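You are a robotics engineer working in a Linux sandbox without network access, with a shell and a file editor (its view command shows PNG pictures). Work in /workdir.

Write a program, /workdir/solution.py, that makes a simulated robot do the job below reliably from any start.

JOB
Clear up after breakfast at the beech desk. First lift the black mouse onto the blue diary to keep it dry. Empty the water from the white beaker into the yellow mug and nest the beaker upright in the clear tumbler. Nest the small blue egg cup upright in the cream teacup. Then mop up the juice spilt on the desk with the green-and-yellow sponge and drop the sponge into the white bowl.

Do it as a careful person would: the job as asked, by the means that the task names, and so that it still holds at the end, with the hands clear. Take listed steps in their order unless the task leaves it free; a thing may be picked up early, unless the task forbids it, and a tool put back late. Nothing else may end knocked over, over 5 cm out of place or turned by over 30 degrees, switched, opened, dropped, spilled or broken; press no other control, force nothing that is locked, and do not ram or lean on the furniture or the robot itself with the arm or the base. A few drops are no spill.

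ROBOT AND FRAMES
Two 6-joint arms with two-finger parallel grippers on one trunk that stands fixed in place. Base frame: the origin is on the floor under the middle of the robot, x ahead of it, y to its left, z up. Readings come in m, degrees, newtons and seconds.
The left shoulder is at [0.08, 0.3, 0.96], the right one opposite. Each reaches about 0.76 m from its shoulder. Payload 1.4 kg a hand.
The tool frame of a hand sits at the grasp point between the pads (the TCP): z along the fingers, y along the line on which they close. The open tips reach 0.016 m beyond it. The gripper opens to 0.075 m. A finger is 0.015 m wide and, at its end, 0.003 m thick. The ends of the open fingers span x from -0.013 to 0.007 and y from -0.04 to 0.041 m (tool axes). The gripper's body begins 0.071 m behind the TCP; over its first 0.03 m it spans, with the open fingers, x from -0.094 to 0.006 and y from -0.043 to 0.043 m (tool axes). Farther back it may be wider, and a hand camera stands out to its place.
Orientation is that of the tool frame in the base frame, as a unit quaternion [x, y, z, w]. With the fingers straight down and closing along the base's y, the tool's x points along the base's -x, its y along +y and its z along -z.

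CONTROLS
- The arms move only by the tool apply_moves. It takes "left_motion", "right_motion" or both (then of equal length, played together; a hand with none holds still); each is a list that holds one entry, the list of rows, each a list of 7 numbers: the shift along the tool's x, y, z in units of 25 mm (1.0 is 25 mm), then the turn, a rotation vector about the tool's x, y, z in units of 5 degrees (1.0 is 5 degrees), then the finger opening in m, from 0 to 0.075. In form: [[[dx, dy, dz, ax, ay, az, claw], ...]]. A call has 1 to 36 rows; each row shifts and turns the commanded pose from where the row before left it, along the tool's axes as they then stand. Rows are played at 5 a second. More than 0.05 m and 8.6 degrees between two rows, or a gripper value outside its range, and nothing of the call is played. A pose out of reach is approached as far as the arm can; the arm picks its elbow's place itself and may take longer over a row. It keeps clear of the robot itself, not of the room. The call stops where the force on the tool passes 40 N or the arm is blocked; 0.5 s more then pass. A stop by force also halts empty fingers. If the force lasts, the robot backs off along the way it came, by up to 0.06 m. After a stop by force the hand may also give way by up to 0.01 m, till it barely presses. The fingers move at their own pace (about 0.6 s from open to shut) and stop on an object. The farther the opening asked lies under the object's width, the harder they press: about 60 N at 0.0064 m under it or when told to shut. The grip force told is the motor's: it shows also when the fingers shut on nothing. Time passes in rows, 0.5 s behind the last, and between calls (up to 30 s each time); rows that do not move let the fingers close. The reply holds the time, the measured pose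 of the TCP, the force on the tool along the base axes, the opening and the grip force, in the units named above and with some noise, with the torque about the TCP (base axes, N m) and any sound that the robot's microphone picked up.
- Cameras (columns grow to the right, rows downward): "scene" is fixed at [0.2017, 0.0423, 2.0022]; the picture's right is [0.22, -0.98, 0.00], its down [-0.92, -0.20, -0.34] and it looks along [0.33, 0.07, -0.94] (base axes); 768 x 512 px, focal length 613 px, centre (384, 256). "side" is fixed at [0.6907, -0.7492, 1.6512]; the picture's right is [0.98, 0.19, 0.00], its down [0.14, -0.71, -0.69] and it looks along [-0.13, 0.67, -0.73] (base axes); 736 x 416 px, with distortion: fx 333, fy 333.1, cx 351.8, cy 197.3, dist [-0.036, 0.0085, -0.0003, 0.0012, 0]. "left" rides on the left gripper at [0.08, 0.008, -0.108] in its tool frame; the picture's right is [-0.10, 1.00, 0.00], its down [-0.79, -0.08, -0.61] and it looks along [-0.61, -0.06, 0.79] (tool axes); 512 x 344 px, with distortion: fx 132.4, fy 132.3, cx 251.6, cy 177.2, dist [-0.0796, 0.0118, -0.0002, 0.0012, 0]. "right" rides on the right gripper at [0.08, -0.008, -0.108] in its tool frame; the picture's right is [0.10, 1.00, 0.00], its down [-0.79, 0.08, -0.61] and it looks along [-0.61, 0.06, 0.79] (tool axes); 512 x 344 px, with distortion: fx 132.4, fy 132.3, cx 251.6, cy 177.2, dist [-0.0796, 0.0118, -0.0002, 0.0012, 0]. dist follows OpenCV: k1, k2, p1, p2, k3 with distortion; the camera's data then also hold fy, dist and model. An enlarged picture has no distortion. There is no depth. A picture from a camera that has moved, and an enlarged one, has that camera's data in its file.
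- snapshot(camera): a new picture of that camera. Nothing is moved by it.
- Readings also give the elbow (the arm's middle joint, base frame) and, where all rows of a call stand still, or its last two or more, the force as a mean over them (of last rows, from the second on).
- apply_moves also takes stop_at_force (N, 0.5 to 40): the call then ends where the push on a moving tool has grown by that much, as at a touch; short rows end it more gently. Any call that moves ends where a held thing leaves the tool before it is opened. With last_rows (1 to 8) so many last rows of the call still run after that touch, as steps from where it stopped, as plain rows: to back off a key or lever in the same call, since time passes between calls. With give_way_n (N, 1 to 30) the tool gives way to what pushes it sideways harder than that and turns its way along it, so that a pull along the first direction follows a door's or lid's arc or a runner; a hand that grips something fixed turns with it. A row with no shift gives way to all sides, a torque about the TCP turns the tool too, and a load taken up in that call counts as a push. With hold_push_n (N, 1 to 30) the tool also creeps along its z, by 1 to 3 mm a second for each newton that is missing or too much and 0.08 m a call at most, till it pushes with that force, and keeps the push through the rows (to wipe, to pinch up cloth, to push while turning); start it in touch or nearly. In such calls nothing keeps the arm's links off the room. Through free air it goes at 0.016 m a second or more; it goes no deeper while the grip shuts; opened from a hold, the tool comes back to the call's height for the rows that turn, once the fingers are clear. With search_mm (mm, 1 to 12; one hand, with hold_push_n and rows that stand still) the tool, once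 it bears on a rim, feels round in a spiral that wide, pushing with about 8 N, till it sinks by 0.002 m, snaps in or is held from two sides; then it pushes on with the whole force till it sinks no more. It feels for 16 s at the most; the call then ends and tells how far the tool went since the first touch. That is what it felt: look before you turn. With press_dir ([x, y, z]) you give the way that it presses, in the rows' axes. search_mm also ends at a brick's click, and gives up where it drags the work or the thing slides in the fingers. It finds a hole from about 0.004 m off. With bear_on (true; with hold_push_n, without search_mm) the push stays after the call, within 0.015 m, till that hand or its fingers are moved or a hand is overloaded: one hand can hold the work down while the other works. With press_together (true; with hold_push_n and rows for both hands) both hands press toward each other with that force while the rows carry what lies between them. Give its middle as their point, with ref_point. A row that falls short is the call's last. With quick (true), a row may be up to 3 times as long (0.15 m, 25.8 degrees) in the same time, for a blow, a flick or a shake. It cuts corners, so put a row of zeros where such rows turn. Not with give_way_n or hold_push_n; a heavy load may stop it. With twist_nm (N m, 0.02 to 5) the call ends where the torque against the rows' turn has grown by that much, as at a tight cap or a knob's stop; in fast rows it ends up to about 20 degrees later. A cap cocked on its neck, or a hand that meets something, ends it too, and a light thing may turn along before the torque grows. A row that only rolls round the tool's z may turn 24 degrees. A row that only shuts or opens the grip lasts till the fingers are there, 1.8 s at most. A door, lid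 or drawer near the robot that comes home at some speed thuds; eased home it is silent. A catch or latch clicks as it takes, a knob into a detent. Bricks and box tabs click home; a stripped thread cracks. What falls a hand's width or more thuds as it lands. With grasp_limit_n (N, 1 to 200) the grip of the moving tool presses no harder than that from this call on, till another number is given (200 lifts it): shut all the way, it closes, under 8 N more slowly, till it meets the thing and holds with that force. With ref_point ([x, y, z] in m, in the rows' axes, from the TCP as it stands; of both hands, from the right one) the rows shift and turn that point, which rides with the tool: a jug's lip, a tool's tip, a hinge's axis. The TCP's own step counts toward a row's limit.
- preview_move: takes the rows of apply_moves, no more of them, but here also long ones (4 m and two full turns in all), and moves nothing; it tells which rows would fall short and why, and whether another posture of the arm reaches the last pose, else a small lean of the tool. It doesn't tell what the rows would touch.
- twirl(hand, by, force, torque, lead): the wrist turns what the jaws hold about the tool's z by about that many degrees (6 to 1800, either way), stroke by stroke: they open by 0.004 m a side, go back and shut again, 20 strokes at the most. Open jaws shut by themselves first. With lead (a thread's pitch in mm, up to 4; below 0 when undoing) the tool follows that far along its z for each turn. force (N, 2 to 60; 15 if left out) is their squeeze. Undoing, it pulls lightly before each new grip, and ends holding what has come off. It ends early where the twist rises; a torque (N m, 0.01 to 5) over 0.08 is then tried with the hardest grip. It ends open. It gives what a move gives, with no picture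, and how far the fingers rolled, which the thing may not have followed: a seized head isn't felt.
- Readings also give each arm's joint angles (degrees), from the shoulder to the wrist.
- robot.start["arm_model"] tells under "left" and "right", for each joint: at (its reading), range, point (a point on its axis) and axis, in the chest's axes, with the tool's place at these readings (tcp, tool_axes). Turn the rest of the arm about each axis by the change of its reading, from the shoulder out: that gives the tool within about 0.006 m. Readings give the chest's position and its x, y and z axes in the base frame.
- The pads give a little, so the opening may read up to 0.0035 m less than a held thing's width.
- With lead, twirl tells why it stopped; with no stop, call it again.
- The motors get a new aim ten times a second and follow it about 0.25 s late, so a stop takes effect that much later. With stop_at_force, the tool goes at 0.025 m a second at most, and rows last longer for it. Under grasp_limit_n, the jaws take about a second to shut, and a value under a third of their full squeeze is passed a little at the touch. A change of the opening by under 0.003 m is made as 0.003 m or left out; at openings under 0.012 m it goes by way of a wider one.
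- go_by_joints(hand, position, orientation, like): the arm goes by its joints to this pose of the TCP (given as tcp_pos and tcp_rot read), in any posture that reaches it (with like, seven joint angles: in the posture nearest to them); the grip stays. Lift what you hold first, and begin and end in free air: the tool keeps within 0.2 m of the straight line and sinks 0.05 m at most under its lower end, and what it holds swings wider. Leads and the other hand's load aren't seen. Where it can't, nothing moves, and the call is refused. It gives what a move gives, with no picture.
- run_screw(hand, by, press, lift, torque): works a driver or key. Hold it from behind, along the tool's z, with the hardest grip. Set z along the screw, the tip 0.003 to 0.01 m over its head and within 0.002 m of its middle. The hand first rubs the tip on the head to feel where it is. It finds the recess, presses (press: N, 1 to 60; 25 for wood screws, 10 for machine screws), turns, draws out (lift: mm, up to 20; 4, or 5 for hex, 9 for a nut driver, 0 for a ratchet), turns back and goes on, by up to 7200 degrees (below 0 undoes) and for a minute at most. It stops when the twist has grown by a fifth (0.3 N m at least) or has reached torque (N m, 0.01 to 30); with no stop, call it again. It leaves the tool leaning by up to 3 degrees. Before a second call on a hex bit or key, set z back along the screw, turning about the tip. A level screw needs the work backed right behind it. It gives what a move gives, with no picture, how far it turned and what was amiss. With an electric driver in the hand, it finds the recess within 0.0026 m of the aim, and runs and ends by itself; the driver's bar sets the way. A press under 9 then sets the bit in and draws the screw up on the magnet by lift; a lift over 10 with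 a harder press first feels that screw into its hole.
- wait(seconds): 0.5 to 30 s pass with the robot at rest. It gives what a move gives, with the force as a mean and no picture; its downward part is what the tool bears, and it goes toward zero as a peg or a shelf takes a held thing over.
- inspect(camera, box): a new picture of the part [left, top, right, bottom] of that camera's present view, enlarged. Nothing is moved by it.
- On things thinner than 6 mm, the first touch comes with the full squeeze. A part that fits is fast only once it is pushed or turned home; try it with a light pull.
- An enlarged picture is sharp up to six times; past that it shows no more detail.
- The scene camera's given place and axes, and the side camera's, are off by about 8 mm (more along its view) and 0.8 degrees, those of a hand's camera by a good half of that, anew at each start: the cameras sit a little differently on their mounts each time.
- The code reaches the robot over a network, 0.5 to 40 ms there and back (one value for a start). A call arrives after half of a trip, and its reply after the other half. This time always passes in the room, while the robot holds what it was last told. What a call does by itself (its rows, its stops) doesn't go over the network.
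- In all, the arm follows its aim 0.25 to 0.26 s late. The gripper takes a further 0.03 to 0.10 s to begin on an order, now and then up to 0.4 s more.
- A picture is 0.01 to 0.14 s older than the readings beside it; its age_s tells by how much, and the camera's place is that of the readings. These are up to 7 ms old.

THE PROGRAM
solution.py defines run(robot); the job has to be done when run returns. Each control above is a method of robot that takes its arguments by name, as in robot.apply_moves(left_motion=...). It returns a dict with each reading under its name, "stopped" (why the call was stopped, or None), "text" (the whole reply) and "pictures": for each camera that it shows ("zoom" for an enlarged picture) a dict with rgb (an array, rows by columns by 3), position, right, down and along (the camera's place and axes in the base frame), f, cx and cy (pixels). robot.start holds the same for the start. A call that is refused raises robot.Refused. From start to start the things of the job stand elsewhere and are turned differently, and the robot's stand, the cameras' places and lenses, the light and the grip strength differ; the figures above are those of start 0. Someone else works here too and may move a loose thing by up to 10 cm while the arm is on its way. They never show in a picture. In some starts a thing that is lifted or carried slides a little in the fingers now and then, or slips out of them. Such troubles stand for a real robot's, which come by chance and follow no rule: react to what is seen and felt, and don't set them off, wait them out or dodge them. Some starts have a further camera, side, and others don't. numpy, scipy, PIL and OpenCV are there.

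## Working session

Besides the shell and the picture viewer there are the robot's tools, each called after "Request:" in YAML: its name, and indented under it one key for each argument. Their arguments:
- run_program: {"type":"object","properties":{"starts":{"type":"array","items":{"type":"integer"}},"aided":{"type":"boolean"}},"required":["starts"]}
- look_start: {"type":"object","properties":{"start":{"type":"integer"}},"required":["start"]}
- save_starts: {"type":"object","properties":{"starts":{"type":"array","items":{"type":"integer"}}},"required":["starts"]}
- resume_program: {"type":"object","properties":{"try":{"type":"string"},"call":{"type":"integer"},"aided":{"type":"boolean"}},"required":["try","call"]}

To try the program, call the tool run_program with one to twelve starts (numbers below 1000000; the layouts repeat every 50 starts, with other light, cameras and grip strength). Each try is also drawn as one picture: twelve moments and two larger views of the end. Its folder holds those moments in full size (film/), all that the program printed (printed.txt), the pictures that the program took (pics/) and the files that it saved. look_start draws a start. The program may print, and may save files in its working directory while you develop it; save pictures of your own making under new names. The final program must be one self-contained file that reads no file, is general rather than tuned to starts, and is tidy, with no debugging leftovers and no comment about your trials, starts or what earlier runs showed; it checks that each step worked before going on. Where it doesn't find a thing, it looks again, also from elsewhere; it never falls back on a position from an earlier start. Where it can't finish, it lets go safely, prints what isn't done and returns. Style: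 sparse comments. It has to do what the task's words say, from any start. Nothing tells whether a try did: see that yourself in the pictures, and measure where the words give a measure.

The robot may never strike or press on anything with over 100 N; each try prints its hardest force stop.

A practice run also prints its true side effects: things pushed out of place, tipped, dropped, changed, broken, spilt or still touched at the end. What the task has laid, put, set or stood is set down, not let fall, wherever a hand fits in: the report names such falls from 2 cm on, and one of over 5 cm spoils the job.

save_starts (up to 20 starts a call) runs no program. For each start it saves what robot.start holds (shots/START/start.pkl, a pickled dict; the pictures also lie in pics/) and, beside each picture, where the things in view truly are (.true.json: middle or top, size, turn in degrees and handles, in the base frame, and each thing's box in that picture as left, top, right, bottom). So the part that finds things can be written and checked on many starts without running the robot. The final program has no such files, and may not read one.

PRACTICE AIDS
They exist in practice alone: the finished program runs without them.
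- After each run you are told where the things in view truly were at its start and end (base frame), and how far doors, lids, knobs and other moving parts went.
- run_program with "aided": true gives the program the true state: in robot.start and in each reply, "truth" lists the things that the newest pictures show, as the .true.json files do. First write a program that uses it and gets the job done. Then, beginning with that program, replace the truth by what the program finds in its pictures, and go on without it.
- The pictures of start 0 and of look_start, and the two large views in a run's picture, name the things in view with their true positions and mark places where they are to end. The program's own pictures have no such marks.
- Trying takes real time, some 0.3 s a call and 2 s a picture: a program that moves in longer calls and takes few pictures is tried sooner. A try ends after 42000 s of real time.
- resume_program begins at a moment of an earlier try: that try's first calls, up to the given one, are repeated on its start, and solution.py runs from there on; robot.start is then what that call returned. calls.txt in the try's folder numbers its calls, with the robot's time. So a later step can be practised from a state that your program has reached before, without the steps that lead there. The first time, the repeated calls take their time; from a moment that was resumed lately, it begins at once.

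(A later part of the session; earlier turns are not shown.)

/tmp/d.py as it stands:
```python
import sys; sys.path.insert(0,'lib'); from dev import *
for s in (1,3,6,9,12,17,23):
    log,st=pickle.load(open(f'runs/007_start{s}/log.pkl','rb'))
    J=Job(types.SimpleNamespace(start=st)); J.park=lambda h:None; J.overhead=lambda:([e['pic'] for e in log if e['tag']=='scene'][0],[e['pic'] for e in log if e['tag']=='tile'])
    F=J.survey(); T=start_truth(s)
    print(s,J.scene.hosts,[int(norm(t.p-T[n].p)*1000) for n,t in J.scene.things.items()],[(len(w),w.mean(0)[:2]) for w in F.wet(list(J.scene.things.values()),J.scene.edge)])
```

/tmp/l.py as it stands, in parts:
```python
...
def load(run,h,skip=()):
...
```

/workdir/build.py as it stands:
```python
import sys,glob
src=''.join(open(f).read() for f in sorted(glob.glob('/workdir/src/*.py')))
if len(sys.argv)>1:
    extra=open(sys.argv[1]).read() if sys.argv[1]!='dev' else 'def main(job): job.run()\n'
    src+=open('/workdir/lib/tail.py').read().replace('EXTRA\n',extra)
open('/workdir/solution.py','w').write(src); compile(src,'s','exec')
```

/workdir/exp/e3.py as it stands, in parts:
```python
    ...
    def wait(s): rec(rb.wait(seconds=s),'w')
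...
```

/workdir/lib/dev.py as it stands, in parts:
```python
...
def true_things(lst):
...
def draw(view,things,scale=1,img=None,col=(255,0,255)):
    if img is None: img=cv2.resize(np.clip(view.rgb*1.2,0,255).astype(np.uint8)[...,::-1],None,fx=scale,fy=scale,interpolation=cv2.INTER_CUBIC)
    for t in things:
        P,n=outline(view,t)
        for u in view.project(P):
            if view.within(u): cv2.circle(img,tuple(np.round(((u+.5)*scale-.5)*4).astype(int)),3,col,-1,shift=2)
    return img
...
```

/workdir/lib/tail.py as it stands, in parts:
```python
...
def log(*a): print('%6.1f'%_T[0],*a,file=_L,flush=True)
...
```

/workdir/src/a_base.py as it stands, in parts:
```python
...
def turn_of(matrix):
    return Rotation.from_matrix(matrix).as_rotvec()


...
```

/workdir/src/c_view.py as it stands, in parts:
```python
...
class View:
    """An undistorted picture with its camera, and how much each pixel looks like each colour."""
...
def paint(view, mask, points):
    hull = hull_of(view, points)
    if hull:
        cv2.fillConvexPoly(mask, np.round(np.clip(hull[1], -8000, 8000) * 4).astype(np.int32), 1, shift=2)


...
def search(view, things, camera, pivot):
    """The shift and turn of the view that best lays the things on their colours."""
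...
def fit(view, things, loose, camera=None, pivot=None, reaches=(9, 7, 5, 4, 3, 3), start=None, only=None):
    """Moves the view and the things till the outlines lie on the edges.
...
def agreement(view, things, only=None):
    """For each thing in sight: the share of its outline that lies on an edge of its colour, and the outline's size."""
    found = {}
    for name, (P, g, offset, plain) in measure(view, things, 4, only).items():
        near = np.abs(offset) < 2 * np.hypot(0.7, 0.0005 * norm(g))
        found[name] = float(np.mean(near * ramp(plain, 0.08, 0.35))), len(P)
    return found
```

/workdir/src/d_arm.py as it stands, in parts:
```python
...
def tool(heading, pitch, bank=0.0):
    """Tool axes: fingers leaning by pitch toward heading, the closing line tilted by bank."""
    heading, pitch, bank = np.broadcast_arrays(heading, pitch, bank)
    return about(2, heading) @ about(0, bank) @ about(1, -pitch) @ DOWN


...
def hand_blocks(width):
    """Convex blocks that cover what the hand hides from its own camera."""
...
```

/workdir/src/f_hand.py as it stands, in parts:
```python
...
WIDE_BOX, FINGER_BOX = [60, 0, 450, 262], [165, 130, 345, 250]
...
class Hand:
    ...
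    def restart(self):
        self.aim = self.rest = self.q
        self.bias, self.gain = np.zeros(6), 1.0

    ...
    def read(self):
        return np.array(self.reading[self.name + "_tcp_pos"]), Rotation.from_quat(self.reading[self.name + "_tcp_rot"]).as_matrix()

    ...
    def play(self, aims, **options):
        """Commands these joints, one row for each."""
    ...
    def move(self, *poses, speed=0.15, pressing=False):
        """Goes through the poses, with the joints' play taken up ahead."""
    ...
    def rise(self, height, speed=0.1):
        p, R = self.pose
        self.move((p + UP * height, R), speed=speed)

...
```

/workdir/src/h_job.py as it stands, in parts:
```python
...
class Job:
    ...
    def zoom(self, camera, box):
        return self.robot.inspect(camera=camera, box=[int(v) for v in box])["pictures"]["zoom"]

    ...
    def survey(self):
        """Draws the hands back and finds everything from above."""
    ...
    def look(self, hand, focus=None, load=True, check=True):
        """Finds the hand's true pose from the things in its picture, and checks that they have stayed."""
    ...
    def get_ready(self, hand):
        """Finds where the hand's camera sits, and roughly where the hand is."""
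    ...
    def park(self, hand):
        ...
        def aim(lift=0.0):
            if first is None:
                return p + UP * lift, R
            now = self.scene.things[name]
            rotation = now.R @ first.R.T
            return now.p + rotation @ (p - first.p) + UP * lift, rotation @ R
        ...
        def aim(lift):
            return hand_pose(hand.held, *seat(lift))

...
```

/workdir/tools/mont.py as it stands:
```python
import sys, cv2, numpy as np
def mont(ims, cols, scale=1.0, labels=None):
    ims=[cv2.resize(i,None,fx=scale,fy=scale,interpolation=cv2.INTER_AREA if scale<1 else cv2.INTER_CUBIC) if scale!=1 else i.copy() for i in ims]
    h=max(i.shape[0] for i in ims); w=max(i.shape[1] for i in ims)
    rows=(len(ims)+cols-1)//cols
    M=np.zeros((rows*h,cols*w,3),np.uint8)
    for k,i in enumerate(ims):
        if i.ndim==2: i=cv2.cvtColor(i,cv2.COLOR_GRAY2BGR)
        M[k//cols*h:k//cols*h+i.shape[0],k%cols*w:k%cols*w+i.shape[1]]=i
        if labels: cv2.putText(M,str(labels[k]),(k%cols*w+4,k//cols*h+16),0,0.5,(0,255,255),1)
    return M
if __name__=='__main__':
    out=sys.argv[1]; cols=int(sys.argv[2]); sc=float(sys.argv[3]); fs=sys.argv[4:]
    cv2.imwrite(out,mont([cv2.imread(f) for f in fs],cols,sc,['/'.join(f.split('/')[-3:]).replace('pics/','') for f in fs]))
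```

```bash
cd /workdir; export OMP_NUM_THREADS=1; cat lib/dev.py; cat > /tmp/a.py <<'E'
import sys; sys.path.insert(0,'/workdir/lib')
from dev import *
np.set_printoptions(precision=1,suppress=True,linewidth=200)
pics=pickle.load(open('runs/011_start12/pics.pkl','rb')); moves,st=pickle.load(open('runs/011_start12/moves.pkl','rb'))
allt={}
ims=[]
for t,n,k,p,tr in pics:
    if tr:
        for th in true_things(tr).values() if isinstance(true_things(tr),dict) else true_things(tr): allt[th.name]=th
    if n in (30,35,47,49,51,52,53,54) and k['camera']!='scene':
        h=k['camera']; r=[m for m in moves if m[2].get('time')==t][-1][2]
        v=View(p['zoom']); P=np.array(r[h+'_tcp_pos']); R=Rotation.from_quat(r[h+'_tcp_rot']).as_matrix()
        for b in hand_blocks(r[h+'_width']): paint(v,v.hidden,b@R.T+P)
        p0,R0=v.p.copy(),v.R.copy(); th=list(allt.values())
        sp=np.diag(np.square([.02]*3+[.06]*3))
        fit(v,th,{},sp,P,start=search(v,th,sp,P)); rot=v.R@R0.T
        print(n,'tcp',(v.p-rot@(p0-P)-P)*1000,'cam',(v.p-p0)*1000,np.degrees(turn_of(rot)),{a:round(b[0],2) for a,b in agreement(v,th).items()},r[h+'_joint angles'])
        ims.append(draw(v,th))
cv2.imwrite('view/a.png',np.vstack([np.hstack(ims[2:5]),np.hstack(ims[5:8])]))
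E
python3 /tmp/a.py
```

```text
import glob,sys,pickle,types
sys.path.insert(0,'/workdir/tools')
def source(): return ''.join(open(f).read() for f in sorted(glob.glob('/workdir/src/*.py')))
open('/tmp/built_%d.py'%__import__('os').getpid(),'w').write(source())
exec(compile(source(),'/tmp/built_%d.py'%__import__('os').getpid(),'exec'))
from mont import mont
np.set_printoptions(precision=3,suppress=True,linewidth=200)
TN={'computer mouse':'mouse','tape water cup':'beaker','cereal bowl':'bowl'}
def true_things(lst):
    out={}
    for t in lst:
        n=TN.get(t['name'],t['name'])
        if n not in PIECES: continue
        c=np.array(t['centre']); yaw=t.get('yaw',0)
        if n=='mouse': yaw+=90
        if n in('mug','teacup'): c=c-level(float(yaw))*{'mug':0.019,'teacup':0.0128}[n]
        if n=='diary': yaw=yaw+2
        if n=='sponge':
            k=np.array(t['corners']); e=max([k[1]-k[0],k[2]-k[1]],key=lambda v:np.hypot(*v[:2])); yaw=bearing(e); c=k.mean(0)
        out[n]=Thing(n,[c[0],c[1],t['foot_top_z'][0] if 'foot_top_z' in t else DESK],about(2,yaw))
        if 'handles' in t: out[n].handle=bearing(np.array(t['handles'][0])-c)
    return out
def start_truth(s):
    import json
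    out={}
    for c in ['right','left','side','scene']:
        try: out.update(true_things(json.load(open(f'/workdir/shots/{s}/pics/000_{c}.true.json'))['things']))
        except FileNotFoundError: pass
    return out
def draw(view,things,scale=1,img=None,col=(255,0,255)):
    if img is None: img=cv2.resize(np.clip(view.rgb*1.2,0,255).astype(np.uint8)[...,::-1],None,fx=scale,fy=scale,interpolation=cv2.INTER_CUBIC)
    for t in things:
        P,n=outline(view,t)
        for u in view.project(P):
            if view.within(u): cv2.circle(img,tuple(np.round(((u+.5)*scale-.5)*4).astype(int)),3,col,-1,shift=2)
    return img
def fake(s):
    "scene + hands from a saved start (truth for things, start snapshot for clutter)"
    st=pickle.load(open(f'/workdir/shots/{s}/start.pkl','rb')); T=start_truth(s)
    sc=Scene(); sc.things=T; v=plan_view([View(st['pictures']['scene'])]); F=Finder(v)
    found=[t for t in (F.find(n,[]) for n in ('mug','teacup','mouse','beaker','sponge')) if t and norm(t.p-T[t.name].p)<0.05]
    v.p=v.p+np.median([T[t.name].p-t.p for t in found],0)
    sc.view=v; sc.edge=F.front_edge(); sc.clutter=F.clutter([t.moved() for t in T.values()],(sc.edge[0]+[0.19,0,0],sc.edge[1]))
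    O=Offsets(); rb=types.SimpleNamespace(start=st)
    return sc,Hand(rb,'left',O),Hand(rb,'right',O)
def hpb(R):
    h=np.degrees(np.arctan2(-R[0,1],R[1,1])); L=about(2,-h)@R@DOWN; return h,np.degrees(np.arctan2(-L[0,2],L[0,0])),np.degrees(np.arcsin(R[2,1]))
30 tcp [ -1.8  -1.6 -12.9] cam [-0.1 -2.  -5.4] [0.5 3.2 0.1] {'bowl': 1.0, 'beaker': 0.85, 'sponge': 0.9, 'mug': 0.67, 'teacup': 0.5, 'tumbler': 0.67} [-3.1, 22.6, 0.0, 70.3, 45.0, 86.8, -2.2]
35 tcp [ -2.1  -1.3 -12.7] cam [-0.2 -1.5 -5.3] [0.3 3.2 0. ] {'bowl': 1.0, 'beaker': 0.8, 'sponge': 0.84, 'mug': 0.67, 'teacup': 0.64, 'tumbler': 0.69} [-3.3, 24.0, 0.0, 68.4, 46.7, 87.0, -2.7]
47 tcp [-13.4   2.5 -42. ] cam [ -9.4   1.7 -24.7] [ 2.   7.4 -0.1] {'beaker': 0.81, 'sponge': 0.95, 'tumbler': 0.58} [7.0, 58.0, 0.0, 34.5, 43.6, 93.3, 4.6]
49 tcp [-12.5   5.2 -36.3] cam [ -9.2   6.7 -22.8] [ 0.1  5.9 -0.7] {'beaker': 0.88, 'sponge': 0.92, 'tumbler': 0.34} [7.1, 57.4, 0.0, 35.8, 43.2, 93.0, 4.9]
51 tcp [-12.2   5.3 -34.1] cam [ -9.    6.9 -21.5] [ 0.   5.6 -0.7] {'beaker': 0.83, 'sponge': 0.95, 'tumbler': 0.31} [7.1, 57.5, 0.0, 36.2, 43.4, 93.3, 4.9]
52 tcp [ -2.3   0.6 -15.1] cam [-0.9  1.9 -8.8] [ 0.1  2.7 -0.6] {'beaker': 0.83, 'sponge': 0.95} [6.9, 57.9, 0.0, 48.1, 30.7, 93.0, 4.9]
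53 tcp [ -1.9   0.1 -15.9] cam [-0.8 -3.6 -9.4] [-0.1  2.8  1.6] {'beaker': 0.87, 'sponge': 0.75} [6.8, 57.1, 0.0, 55.6, 24.2, 92.9, 4.5]
54 tcp [  5.4 -13.2 -17.7] cam [  4.6 -17.8 -21.1] [ 1.7 -1.6  1.7] {'beaker': 0.61, 'sponge': 0.39} [6.8, 58.9, 0.0, 58.7, 18.7, 92.9, 4.5]
```

```bash
cd /workdir; cat > exp/e4.py <<'E'
def main(job):
    job.survey(); h=job.hands[0]; job.get_ready(h); rb=job.robot
    def shot(tag):
        log(tag,_N[0]+1,np.array(h.reading['left_joint angles']),np.array(h.reading['left_contact_force'])); job.zoom('left',WIDE_BOX); _N[0]+=1
    def still(n=1):
        h.play([h.aim]*n)
    goal=(np.array([.683,.211,.95]),tool(-1,40))
    for speed in (0.22,0.1):
        job.park(h); h.move(goal,speed=speed); shot('arrive %.2f'%speed)
        for k in range(3):
            h.reading=rb.wait(seconds=0.5 if k<2 else 2); shot('wait')
        h.play([h.rest]); shot('rest')
        h.rise(-0.01); shot('down')
        h.rise(0.02); shot('up')
E
python3 build.py exp/e4.py
```

```text
(no output)
```

Request:
run_program:
  starts: [12]
  aided: true

```text
start 12: the program ran to its end; ended at 20 s after 20 calls; force stops 2, the hardest at 40 N; side effects: none; picture: runs/012_start12/film.png
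truly, at the start (base frame, m): computer mouse middle [0.64, -0.36, 0.81], turned -90.0 degrees; diary middle [0.525, -0.487, 0.8], turned 2.0 degrees; tape water cup middle [0.577, 0.058, 0.835], turned 0.0 degrees; mug middle [0.514, -0.052, 0.837], turned -142.0 degrees; tumbler middle [0.57, 0.16, 0.836], turned -90.0 degrees; egg cup middle [0.533, -0.33, 0.821], turned 17.0 degrees; teacup middle [0.634, -0.209, 0.821], turned -112.0 degrees; sponge middle [0.676, 0.231, 0.806]; cereal bowl middle [0.535, 0.494, 0.824], turned -17.0 degrees; memory stick dock middle [0.76, 0.48, 0.802], turned -90.0 degrees; keyboard key y middle [0.768, 0.116, 0.817], slid to -0.0 (shut 0.0, open 0.002); amplifier middle [0.634, 0.59, 0.696], turned -90.0 degrees; keyboard key x middle [0.768, 0.096, 0.817], slid to -0.0 (shut 0.0, open 0.002); audio lead middle [0.726, -0.401, 0.792]; keyboard key a middle [0.791, 0.123, 0.817], slid to -0.0 (shut 0.0, open 0.002); keyboard key c middle [0.768, 0.077, 0.818], slid to -0.0 (shut 0.0, open 0.002)
truly, at the end (base frame, m): computer mouse middle [0.64, -0.36, 0.81], turned -90.0 degrees; diary middle [0.525, -0.487, 0.8], turned 2.0 degrees; tape water cup middle [0.577, 0.058, 0.835], turned 0.0 degrees; mug middle [0.514, -0.052, 0.837], turned -142.0 degrees; tumbler middle [0.57, 0.16, 0.836], turned -90.0 degrees; egg cup middle [0.533, -0.33, 0.821], turned 17.0 degrees; teacup middle [0.634, -0.209, 0.821], turned -112.0 degrees; sponge middle [0.676, 0.231, 0.806]; cereal bowl middle [0.535, 0.494, 0.824], turned -17.0 degrees; keyboard key y middle [0.768, 0.116, 0.817], slid to -0.0 (shut 0.0, open 0.002); keyboard key a middle [0.791, 0.123, 0.817], slid to -0.0 (shut 0.0, open 0.002); keyboard key x middle [0.768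, 0.096, 0.817], slid to -0.0 (shut 0.0, open 0.002); keyboard key s middle [0.791, 0.103, 0.817], slid to -0.0 (shut 0.0, open 0.002); keyboard key q middle [0.813, 0.13, 0.817], slid to -0.0 (shut 0.0, open 0.002); keyboard key c middle [0.768, 0.077, 0.818], slid to -0.0 (shut 0.0, open 0.002); stick dock lead middle [0.841, 0.275, 0.802]
truly, parts that move: keyboard key y slides from 0 (shut) to 2 (open) mm: -0 at the start, -0 to -0 on the way, -0 at the end; keyboard key x slides from 0 (shut) to 2 (open) mm: -0 at the start, -0 to -0 on the way, -0 at the end; keyboard key a slides from 0 (shut) to 2 (open) mm: -0 at the start, -0 to -0 on the way, -0 at the end; keyboard key c slides from 0 (shut) to 2 (open) mm: -0 at the start, -0 to -0 on the way, -0 at the end; keyboard key s slides from 0 (shut) to 2 (open) mm: -0 at the start, -0 to -0 on the way, -0 at the end; keyboard space key slides from 0 (shut) to 2 (open) mm: -0 at the start, -0 to -0 on the way, -0 at the end; keyboard key v slides from 0 (shut) to 2 (open) mm: -0 at the start, -0 to -0 on the way, -0 at the end; keyboard key q slides from 0 (shut) to 2 (open) mm: -0 at the start, -0 to -0 on the way, -0 at the end
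Traceback (most recent call last):
  File "solution.py", line 1931, in run
    try: main(Job(spy))
         ~~~~^^^^^^^^^^
  File "solution.py", line 1926, in main
    h.play([h.rest]); shot('rest')
    ~~~~~~^^^^^^^^^^
  File "solution.py", line 1040, in play
    raise Trouble("the %s hand was stopped: %s" % (self.name, self.reading["stopped"]))
<run_path>.Trouble: the left hand was stopped: stopped in row 1 (left hand): the force on the tool passed its limit at 40 N (the readings are from after the stop); the commanded pose is now the measured one

sim 20 real 117
```

```bash
cd /workdir; export OMP_NUM_THREADS=1; head -14 runs/012_start12/log.txt | cut -c1-200; cat > /tmp/a.py <<'E'
import sys; sys.path.insert(0,'/workdir/lib')
from dev import *
np.set_printoptions(precision=1,suppress=True,linewidth=200)
run=sys.argv[1]
pics=pickle.load(open(run+'/pics.pkl','rb')); moves,st=pickle.load(open(run+'/moves.pkl','rb'))
allt={}
ims=[]
for t,n,k,p,tr in pics:
    if tr: allt.update(true_things(tr))
    if k['camera']!='scene' and k['box']==WIDE_BOX:
        h=k['camera']; r=[m for m in moves if m[2].get('time')==t][-1][2]
        v=View(p['zoom']); P=np.array(r[h+'_tcp_pos']); R=Rotation.from_quat(r[h+'_tcp_rot']).as_matrix()
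        for b in hand_blocks(r[h+'_width']): paint(v,v.hidden,b@R.T+P)
        p0,R0=v.p.copy(),v.R.copy(); th=list(allt.values())
        sp=np.diag(np.square([.02]*3+[.06]*3))
        fit(v,th,{},sp,P,start=search(v,th,sp,P)); rot=v.R@R0.T
        print(t,n,P*1000,'tcp',(v.p-rot@(p0-P)-P)*1000,np.degrees(turn_of(rot)),{a[:3]:round(b[0],2) for a,b in agreement(v,th).items()},r[h+'_joint angles'],r[h+'_contact_force'],p['zoom']['age_s'])
for m in moves[-6:]: print(m[0],{a:b for a,b in m[2].items() if a.startswith('left') or a in('time','stopped')})
E
python3 /tmp/a.py runs/012_start12
```

```text
   1.8   move l 1 [300. 300. 960.] [-0. 15.  0.] err [-0.5 -0.7  0.8] 0.3 F [4.2 0.4 1.7]
   4.1   move r 1 [ 300. -300.  960.] [-0. 15.  0.] err [-1.  -0.5  1.3] 0.4 F [ 1.5 -1.1  0.3]
   4.1 survey001 [] wet 808 missing [] dia(542,-509,4) bow(539,470) tea(652,-218) mug(539,-63) tum(578,138) bea(586,36) egg(548,-352) mou(655,-380,1) spo(683,211,-7)
   9.2   move l 1 [450. 320. 925.] [-0.  5.  0.] err [ 0.9  0.8 -2.2] 0.3 F [-6.6  0.5 -2.5]
  11.2   move l 1 [ 530.  240. 1000.] [-8. 30.  0.] err [ 1.6 -0.7  2.3] 0.6 F [4.2 0.  1.2]
  11.2 look002 l d[  0.9 -19.1  -9.8] r[0.6 2.4 0.1] bow:1.00/54 bea:0.74/35 spo:0.75/27 mug:0.71/42 mou:0.78/20 tum:0.74/90
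  13.7   move l 3 [300. 300. 960.] [-0. 15.  0.] err [-0.6  0.3  1.1] 0.3 F [ 4.1 -0.6  0.8]
  16.6   move l 1 [683. 211. 950.] [-1. 40.  0.] err [-1.5  0.1  0.4] 0.7 F [-5.6  1.1  0.9]
  16.6 arrive 0.22 3 [ 7.  64.1  0.  17.9 54.9 93.7  4.6] [-5.6  1.1  0.9]
  17.6 wait 4 [ 7.  64.1  0.  18.4 55.4 93.7  4.7] [-6.   1.3 -0.3]
  18.6 wait 5 [ 7.  64.1  0.  22.3 55.4 93.7  4.7] [-28.8   4.   -9.9]
  19.4 wait 6 [ 7.  64.1  0.  24.2 56.1 93.6  4.6] [-20.7   2.9  -6.1]
  20.2 !! Trouble the left hand was stopped: stopped in row 1 (left hand): the force on the tool passed its limit at 40 N (the readings are from after the stop); the commanded pose is now the measured
  20.2 Traceback (most recent call last):
11.2 2 [ 531.6  239.3 1002.3] tcp [ -3.1   0.7 -12.1] [ 1.   2.9 -0.1] {'bea': 0.69, 'bow': 1.0, 'spo': 0.75, 'mug': 0.69, 'tea': 0.68, 'mou': 0.26, 'dia': 0.56, 'tum': 0.73} [7.3, 27.4, 0.0, 68.0, 54.0, 89.7, -0.7] [4.2, 0.0, 1.2] 0.042
16.6 3 [679.9 230.5 963. ] tcp [-22.2   5.7 -50.1] [ 0.8  7.8 -0.7] {'spo': 0.94, 'bea': 0.57, 'tum': 0.83} [7.0, 64.1, 0.0, 17.9, 54.9, 93.7, 4.6] [-5.6, 1.1, 0.9] 0.025
17.6 4 [677.1 231.  959.6] tcp [-35.    8.5 -66.3] [-0.4  7.7 -0.8] {'spo': 0.92, 'bea': 0.6, 'tum': 0.48} [7.0, 64.1, 0.0, 18.4, 55.4, 93.7, 4.7] [-6.0, 1.3, -0.3] 0.018
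18.6 5 [668.5 231.9 934.7] tcp [-27.3   6.7 -29.4] [-0.9  1.2  0.5] {'spo': 0.71, 'bea': 0.56, 'tum': 0.36} [7.0, 64.1, 0.0, 22.3, 55.4, 93.7, 4.7] [-28.8, 4.0, -9.9] 0.035
19.4 6 [661.3 233.6 922.3] tcp [-14.5   1.6 -22.2] [ 1.8  4.1 -0.3] {'spo': 0.91, 'bea': 0.63, 'tum': 0.68} [7.0, 64.1, 0.0, 24.2, 56.1, 93.6, 4.6] [-20.7, 2.9, -6.1] 0.019
apply_moves {'stopped': None, 'time': 13.7, 'left_tcp_pos': [0.2997, 0.3205, 0.9668], 'left_tcp_rot': [0.003, 0.988, -0.001, 0.153], 'left_contact_force': [4.1, -0.6, 0.8], 'left_wrist_torque': [0.04, -0.05, 0.09], 'left_width': 0.075, 'left_gripper_force': 0.0, 'left_joint angles': [-5.1, -13.7, 0.0, 119.1, 57.0, 88.3, -5.2], 'left_elbow': [0.018, 0.2958, 1.217], "left joints allow a turn about the tool's z of": [120.0, -130.0]}
apply_moves {'stopped': None, 'time': 16.6, 'left_tcp_pos': [0.6799, 0.2305, 0.963], 'left_tcp_rot': [0.008, 0.93, -0.008, 0.368], 'left_contact_force': [-5.6, 1.1, 0.9], 'left_wrist_torque': [-0.06, -0.07, -0.02], 'left_width': 0.075, 'left_gripper_force': 0.1, 'left_joint angles': [7.0, 64.1, 0.0, 17.9, 54.9, 93.7, 4.6], 'left_elbow': [0.316, 0.2679, 1.0748], "left joints allow a turn about the tool's z of": [120.0, -110.0]}
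wait {'stopped': None, 'time': 17.6, 'left_tcp_pos': [0.6771, 0.231, 0.9596], 'left_tcp_rot': [0.008, 0.933, -0.007, 0.361], 'left_contact_force': [-6.0, 1.3, -0.3], 'left_mean force': [-6.22, 1.22, 0.02], 'left_wrist_torque': [-0.01, -0.09, -0.02], 'left_width': 0.075, 'left_gripper_force': 0.0, 'left_joint angles': [7.0, 64.1, 0.0, 18.4, 55.4, 93.7, 4.7], 'left_elbow': [0.315, 0.268, 1.0751]}
wait {'stopped': None, 'time': 18.6, 'left_tcp_pos': [0.6685, 0.2319, 0.9347], 'left_tcp_rot': [0.009, 0.944, -0.003, 0.329], 'left_contact_force': [-28.8, 4.0, -9.9], 'left_mean force': [-13.12, 2.0, -3.15], 'left_wrist_torque': [-0.02, -0.1, -0.04], 'left_width': 0.075, 'left_gripper_force': 0.0, 'left_joint angles': [7.0, 64.1, 0.0, 22.3, 55.4, 93.7, 4.7], 'left_elbow': [0.315, 0.268, 1.0751]}
wait {'stopped': 'stopped (left hand): the force on the tool passed its limit at 40 N (the readings are from after the stop); the commanded pose is now the measured one', 'time': 19.4, 'left_tcp_pos': [0.6613, 0.2336, 0.9223], 'left_tcp_rot': [0.01, 0.952, -0.001, 0.307], 'left_contact_force': [-20.7, 2.9, -6.1], 'left_mean force': [-34.62, 4.69, -10.71], 'left_wrist_torque': [-0.03, -0.11, -0.02], 'left_width': 0.075, 'left_gripper_force': 0.0, 'left_joint angles': [7.0, 64.1, 0.0, 24.2, 56.1, 93.6, 4.6], 'left_elbow': [0.3149, 0.269, 1.0763]}
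apply_moves {'stopped': 'stopped in row 1 (left hand): the force on the tool passed its limit at 40 N (the readings are from after the stop); the commanded pose is now the measured one', 'time': 20.2, 'left_tcp_pos': [0.6507, 0.236, 0.8861], 'left_tcp_rot': [0.011, 0.964, 0.004, 0.265], 'left_contact_force': [12.3, -2.3, -0.4], 'left_wrist_torque': [0.01, 0.12, 0.02], 'left_width': 0.075, 'left_gripper_force': 0.1, 'left_joint angles': [6.8, 66.9, 0.0, 25.0, 57.5, 93.6, 4.6], 'left_elbow': [0.321, 0.2688, 1.063], "left joints allow a turn about the tool's z of": [120.0, -110.0]}
```

```bash
cd /workdir; export OMP_NUM_THREADS=1; cat > /tmp/b.py <<'E'
import sys,re; sys.path.insert(0,'/workdir/lib')
from dev import *
np.set_printoptions(precision=1,suppress=True,linewidth=200)
for run in sorted(glob.glob('runs/011_*')):
    moves,st=pickle.load(open(run+'/moves.pkl','rb')); L={}
    if run.endswith('12'): print(st['arm_model']['left']['range'],st['arm_model']['left']['at'])
    for l in open(run+'/log.txt'):
        m=re.match(r'\s*([\d.]+) look(\d+) (\w) (d\[.*?\] r\[.*?\])',l)
        if m: L[float(m[1])]=m[2]+' '+m[4]
    for n,k,r in moves:
        if n=='snapshot': continue
        for h in('left','right'):
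            q=r[h+'_joint angles']
            if q[3]<47 and (h+'_motion' in k or n=='wait'): print(run[-7:],r['time'],h[0],np.array(r[h+'_tcp_pos'])*1000,q[1],q[3],q[4],r[h+'_contact_force'],L.get(r['time'],''))
E
python3 /tmp/b.py; python3 tools/mont.py view/a.png 3 0.6 $(ls runs/012_start12/film/* | tail -6)
```

```text
[[-148.0, 173.0], [-88.0, 118.0], [0.0, 0.0], [2.0, 175.0], [-88.0, 88.0], [2.0, 178.0], [-118.0, 118.0]] [-0.26, 26.71, 0.0, 93.28, 59.45, 89.62, -0.21]
start12 26.1 r [ 644.9 -367.8  882.1] 57.1 46.2 43.4 [-10.0, 2.3, -0.8] 005 d[-0.5  0.1 -0.4] r[ 0.1  0.2 -0.1]
start12 73.4 l [ 468.  -102.2 1026. ] 48.7 37.4 56.2 [-4.6, 9.6, -5.8] 020 d[-0.4 -0.7  1.3] r[ 0.7 -0.2 -0.5]
start12 75.8 l [ 497.5 -127.9  931.5] 58.5 41.2 42.2 [-3.1, 1.4, -0.5] 021 d[-0.2 -1.3 -1.1] r[-0.6 -0.  -0.2]
start12 77.1 l [ 495.5 -128.4  929.8] 59.8 39.0 44.2 [-8.0, 13.2, -4.2] 022 d[0.6 0.8 0.5] r[ 0.1 -0.1  0.1]
start12 93.2 l [ 496.3 -126.4  934.3] 58.0 40.9 43.5 [0.2, -1.1, -0.1] 
start12 159.6 r [ 641.8 -197.3  941.9] 51.1 45.5 45.0 [-7.3, -0.8, -2.0] 043 d[-1.2  0.3  0.2] r[-0.3 -0.1  0.2]
start12 160.8 r [ 644.7 -196.5  933.4] 52.2 45.3 44.2 [0.0, 0.0, -0.5] 044 d[-0.4  0.2  0.4] r[0. 0. 0.]
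start12 176.0 l [682.5 229.3 946.1] 58.0 34.5 43.6 [-15.0, 2.6, -4.0] 047 d[ 0.4  1.6 -1.5] r[ 0.1  0.2 -0.2]
start12 183.6 l [679.8 227.7 944.3] 57.4 35.8 43.2 [-14.6, 2.4, -4.3] 049 d[ 0.   0.1 -0. ] r[ 0.  0. -0.]
start12 191.2 l [678.3 228.  940.4] 57.5 36.2 43.4 [-14.7, 2.2, -3.3] 051 d[-5.2 -0.1 -3.1] r[0.1 0.4 0. ]
_start3 141.2 l [688.2 248.2 874.2] 63.6 38.2 38.2 [-2.6, 0.8, -0.5] 038 d[0.  0.  0.4] r[ 0.2  0.1 -0. ]
_start3 142.6 l [686.  252.8 844.7] 63.8 44.2 32.6 [8.1, -0.8, 1.0] 039 d[ 0.1 -1.5  0.2] r[-0.  -0.   0.1]
_start3 143.8 l [686.9 254.4 845.9] 63.9 43.9 32.7 [-2.4, 0.0, -0.4] 040 d[-0.1 -0.4 -0.8] r[0.  0.  0.1]
_start3 153.8 l [689.8 253.7 852.6] 63.9 42.6 33.3 [8.7, -0.4, -2.0] 043 d[-0.1 -0.3  0.2] r[ 0.   0.1 -0. ]
_start5 23.9 r [ 643.6 -239.7  928.4] 56.7 36.4 52.9 [-16.6, -0.3, -3.6] 004 d[ 0.5 -1.3  0.5] r[-0.2 -0.4 -0.1]
_start5 120.2 r [ 601.8 -124.   948.5] 50.0 44.1 51.7 [-9.8, -3.4, -2.9] 031 d[ 1.2 -0.3 -0.1] r[ 0.4  0.3 -0.3]
_start9 27.3 r [ 629.9 -405.1  872.9] 62.6 35.6 53.8 [-13.0, 2.2, -2.3] 005 d[ 0.2 -0.4 -1.4] r[-0.1  0.1 -0.3]
_start9 28.8 r [ 631.9 -405.8  852.6] 61.2 43.2 46.6 [5.6, -1.1, 1.4] 006 d[ 0.3  0.3 -0.7] r[-0.   0.2 -0.1]
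_start9 34.9 r [ 624.  -374.7  838.7] 64.0 40.8 53.5 [-12.2, -1.7, 2.0] 
_start9 36.8 r [ 622.4 -377.2  902.6] 68.2 17.8 71.5 [-5.6, 0.5, 1.1] 
_start9 47.2 r [ 624.8 -370.2  866.4] 58.6 45.5 51.0 [-6.0, 0.9, 0.1] 009 d[-0.9 -2.5 -0.2] r[-0.   0.2 -0.1]
_start9 78.2 l [671.  -49.  928.6] 64.0 40.5 11.5 [-3.0, 1.8, 1.4] 017 d[-0.4  0.1 -2.8] r[-0.3  0.1 -0.2]
_start9 79.6 l [669.  -48.6 904.3] 64.3 45.1 7.1 [6.1, -2.3, 1.9] 018 d[ 0.9  0.1 -0.7] r[-0.1 -0.2  0.1]
```

View /workdir/view/a.png

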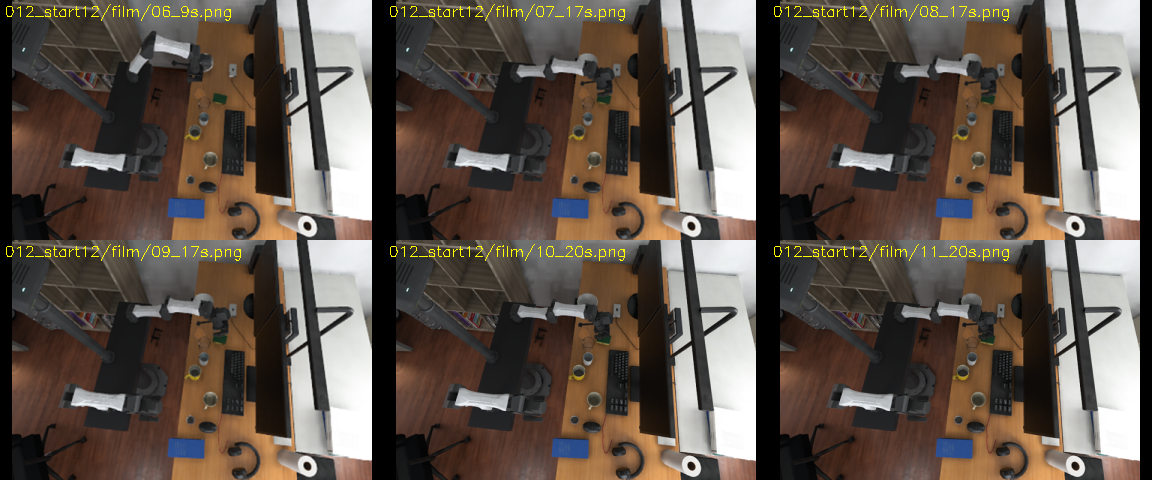

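```bash
cd /workdir; cat > exp/e4.py <<'E'
def main(job):
    job.survey(); rb=job.robot
    def shot(h,tag):
        r=h.reading; log(tag,_N[0]+1,h.read[0]*1000,np.array(r[h.name+'_joint angles']),'aim',h.aim[1:4],np.array(r[h.name+'_contact_force'])); job.zoom(h.name,WIDE_BOX); _N[0]+=1
    for h,y in ((job.hands[0],.211),(job.hands[0],.40),(job.hands[1],-.25)):
        job.get_ready(h)
        try:
            h.move((np.array([.6,y,.95]),tool(0,40)),speed=0.2); shot(h,'near')
            for x in (.64,.665,.683):
                h.move((np.array([x,y,.95]),tool(0,40)),speed=0.05); shot(h,'arrive')
                h.reading=rb.wait(seconds=1.5); shot(h,'wait')
            h.move((np.array([.6,y,.95]),tool(0,40)),speed=0.1); shot(h,'back')
        except Trouble: shot(h,'trouble')
        h.restart()
        if y!=.211: job.park(h)
E
python3 build.py exp/e4.py
```

```text
(no output)
```

Request:
run_program:
  starts: [12,5]
  aided: true

```text
start 12: the program ran to its end; ended at 66 s after 64 calls; force stops 0; side effects: none; picture: runs/013_start12/film.png
truly, at the start (base frame, m): computer mouse middle [0.64, -0.36, 0.81], turned -90.0 degrees; diary middle [0.525, -0.487, 0.8], turned 2.0 degrees; tape water cup middle [0.577, 0.058, 0.835], turned 0.0 degrees; mug middle [0.514, -0.052, 0.837], turned -142.0 degrees; tumbler middle [0.57, 0.16, 0.836], turned -90.0 degrees; egg cup middle [0.533, -0.33, 0.821], turned 17.0 degrees; teacup middle [0.634, -0.209, 0.821], turned -112.0 degrees; sponge middle [0.676, 0.231, 0.806]; cereal bowl middle [0.535, 0.494, 0.824], turned -17.0 degrees; memory stick dock middle [0.76, 0.48, 0.802], turned -90.0 degrees; keyboard key y middle [0.768, 0.116, 0.817], slid to -0.0 (shut 0.0,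 open 0.002); amplifier middle [0.634, 0.59, 0.696], turned -90.0 degrees; keyboard key x middle [0.768, 0.096, 0.817], slid to -0.0 (shut 0.0, open 0.002); audio lead middle [0.726, -0.401, 0.792]; keyboard key a middle [0.791, 0.123, 0.817], slid to -0.0 (shut 0.0, open 0.002); keyboard key c middle [0.768, 0.077, 0.818], slid to -0.0 (shut 0.0, open 0.002)
truly, at the end (base frame, m): computer mouse middle [0.64, -0.36, 0.81], turned -90.0 degrees; diary middle [0.525, -0.487, 0.8], turned 2.0 degrees; tape water cup middle [0.577, 0.058, 0.835], turned 0.0 degrees; mug middle [0.514, -0.052, 0.837], turned -142.0 degrees; tumbler middle [0.57, 0.16, 0.836], turned -90.0 degrees; egg cup middle [0.533, -0.33, 0.821], turned 17.0 degrees; teacup middle [0.634, -0.209, 0.821], turned -112.0 degrees; sponge middle [0.676, 0.231, 0.806]; cereal bowl middle [0.535, 0.494, 0.824], turned -17.0 degrees
truly, parts that move: keyboard key y slides from 0 (shut) to 2 (open) mm: -0 at the start, -0 to -0 on the way, -0 at the end; keyboard key x slides from 0 (shut) to 2 (open) mm: -0 at the start, -0 to -0 on the way, -0 at the end; keyboard key a slides from 0 (shut) to 2 (open) mm: -0 at the start, -0 to -0 on the way, -0 at the end; keyboard key c slides from 0 (shut) to 2 (open) mm: -0 at the start, -0 to -0 on the way, -0 at the end; keyboard key s slides from 0 (shut) to 2 (open) mm: -0 at the start, -0 to -0 on the way, -0 at the end; keyboard space key slides from 0 (shut) to 2 (open) mm: -0 at the start, -0 to -0 on the way, -0 at the end; keyboard key v slides from 0 (shut) to 2 (open) mm: -0 at the start, -0 to -0 on the way, -0 at the end; keyboard key q slides from 0 (shut) to 2 (open) mm: -0 at the start, -0 to -0 on the way, -0 at the end
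sim 66 real 341

start 5: the program ran to its end; ended at 67 s after 67 calls; force stops 0; side effects: none; picture: runs/013_start5/film.png
truly, at the start (base frame, m): computer mouse middle [0.641, -0.241, 0.81], turned 104.0 degrees; diary middle [0.525, -0.387, 0.8], turned 2.0 degrees; tape water cup middle [0.662, 0.197, 0.835], turned 115.0 degrees; mug middle [0.557, 0.037, 0.837], turned 26.0 degrees; tumbler middle [0.51, 0.187, 0.836], turned -104.0 degrees; egg cup middle [0.484, -0.203, 0.821], turned -83.0 degrees; teacup middle [0.598, -0.112, 0.821], turned 92.0 degrees; sponge middle [0.649, 0.361, 0.806]; cereal bowl middle [0.554, 0.546, 0.824], turned -114.0 degrees; audio lead middle [0.726, -0.301, 0.792]; keyboard key y middle [0.768, 0.216, 0.817], slid to -0.0 (shut 0.0, open 0.002); keyboard space key middle [0.743, 0.132, 0.818], slid to -0.0 (shut 0.0, open 0.002); keyboard key x middle [0.768, 0.196, 0.817], slid to -0.0 (shut 0.0, open 0.002); keyboard minus key middle [0.751, -0.133, 0.82], slid to -0.0 (shut 0.0, open 0.002); keyboard key c middle [0.768, 0.177, 0.818], slid to -0.0 (shut 0.0, open 0.002); keyboard key v middle [0.768, 0.157, 0.818], slid to -0.0 (shut 0.0, open 0.002)
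truly, at the end (base frame, m): computer mouse middle [0.641, -0.241, 0.81], turned 104.0 degrees; diary middle [0.525, -0.387, 0.8], turned 2.0 degrees; tape water cup middle [0.662, 0.197, 0.835], turned 115.0 degrees; mug middle [0.557, 0.037, 0.837], turned 26.0 degrees; tumbler middle [0.51, 0.187, 0.836], turned -104.0 degrees; egg cup middle [0.484, -0.203, 0.821], turned -83.0 degrees; teacup middle [0.598, -0.112, 0.821], turned 92.0 degrees; sponge middle [0.649, 0.361, 0.806]; cereal bowl middle [0.554, 0.546, 0.824], turned -114.0 degrees; audio lead middle [0.726, -0.301, 0.792]
truly, parts that move: keyboard key y slides from 0 (shut) to 2 (open) mm: -0 at the start, -0 to -0 on the way, -0 at the end; keyboard space key slides from 0 (shut) to 2 (open) mm: -0 at the start, -0 to -0 on the way, -0 at the end; keyboard key x slides from 0 (shut) to 2 (open) mm: -0 at the start, -0 to -0 on the way, -0 at the end; keyboard minus key slides from 0 (shut) to 2 (open) mm: -0 at the start, -0 to -0 on the way, -0 at the end; keyboard key c slides from 0 (shut) to 2 (open) mm: -0 at the start, -0 to -0 on the way, -0 at the end; keyboard key v slides from 0 (shut) to 2 (open) mm: -0 at the start, -0 to -0 on the way, -0 at the end; keyboard plus key slides from 0 (shut) to 2 (open) mm: -0 at the start, -0 to -0 on the way, -0 at the end; keyboard right key slides from 0 (shut) to 2 (open) mm: -0 at the start, -0 to -0 on the way, -0 at the end
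sim 67 real 365
```

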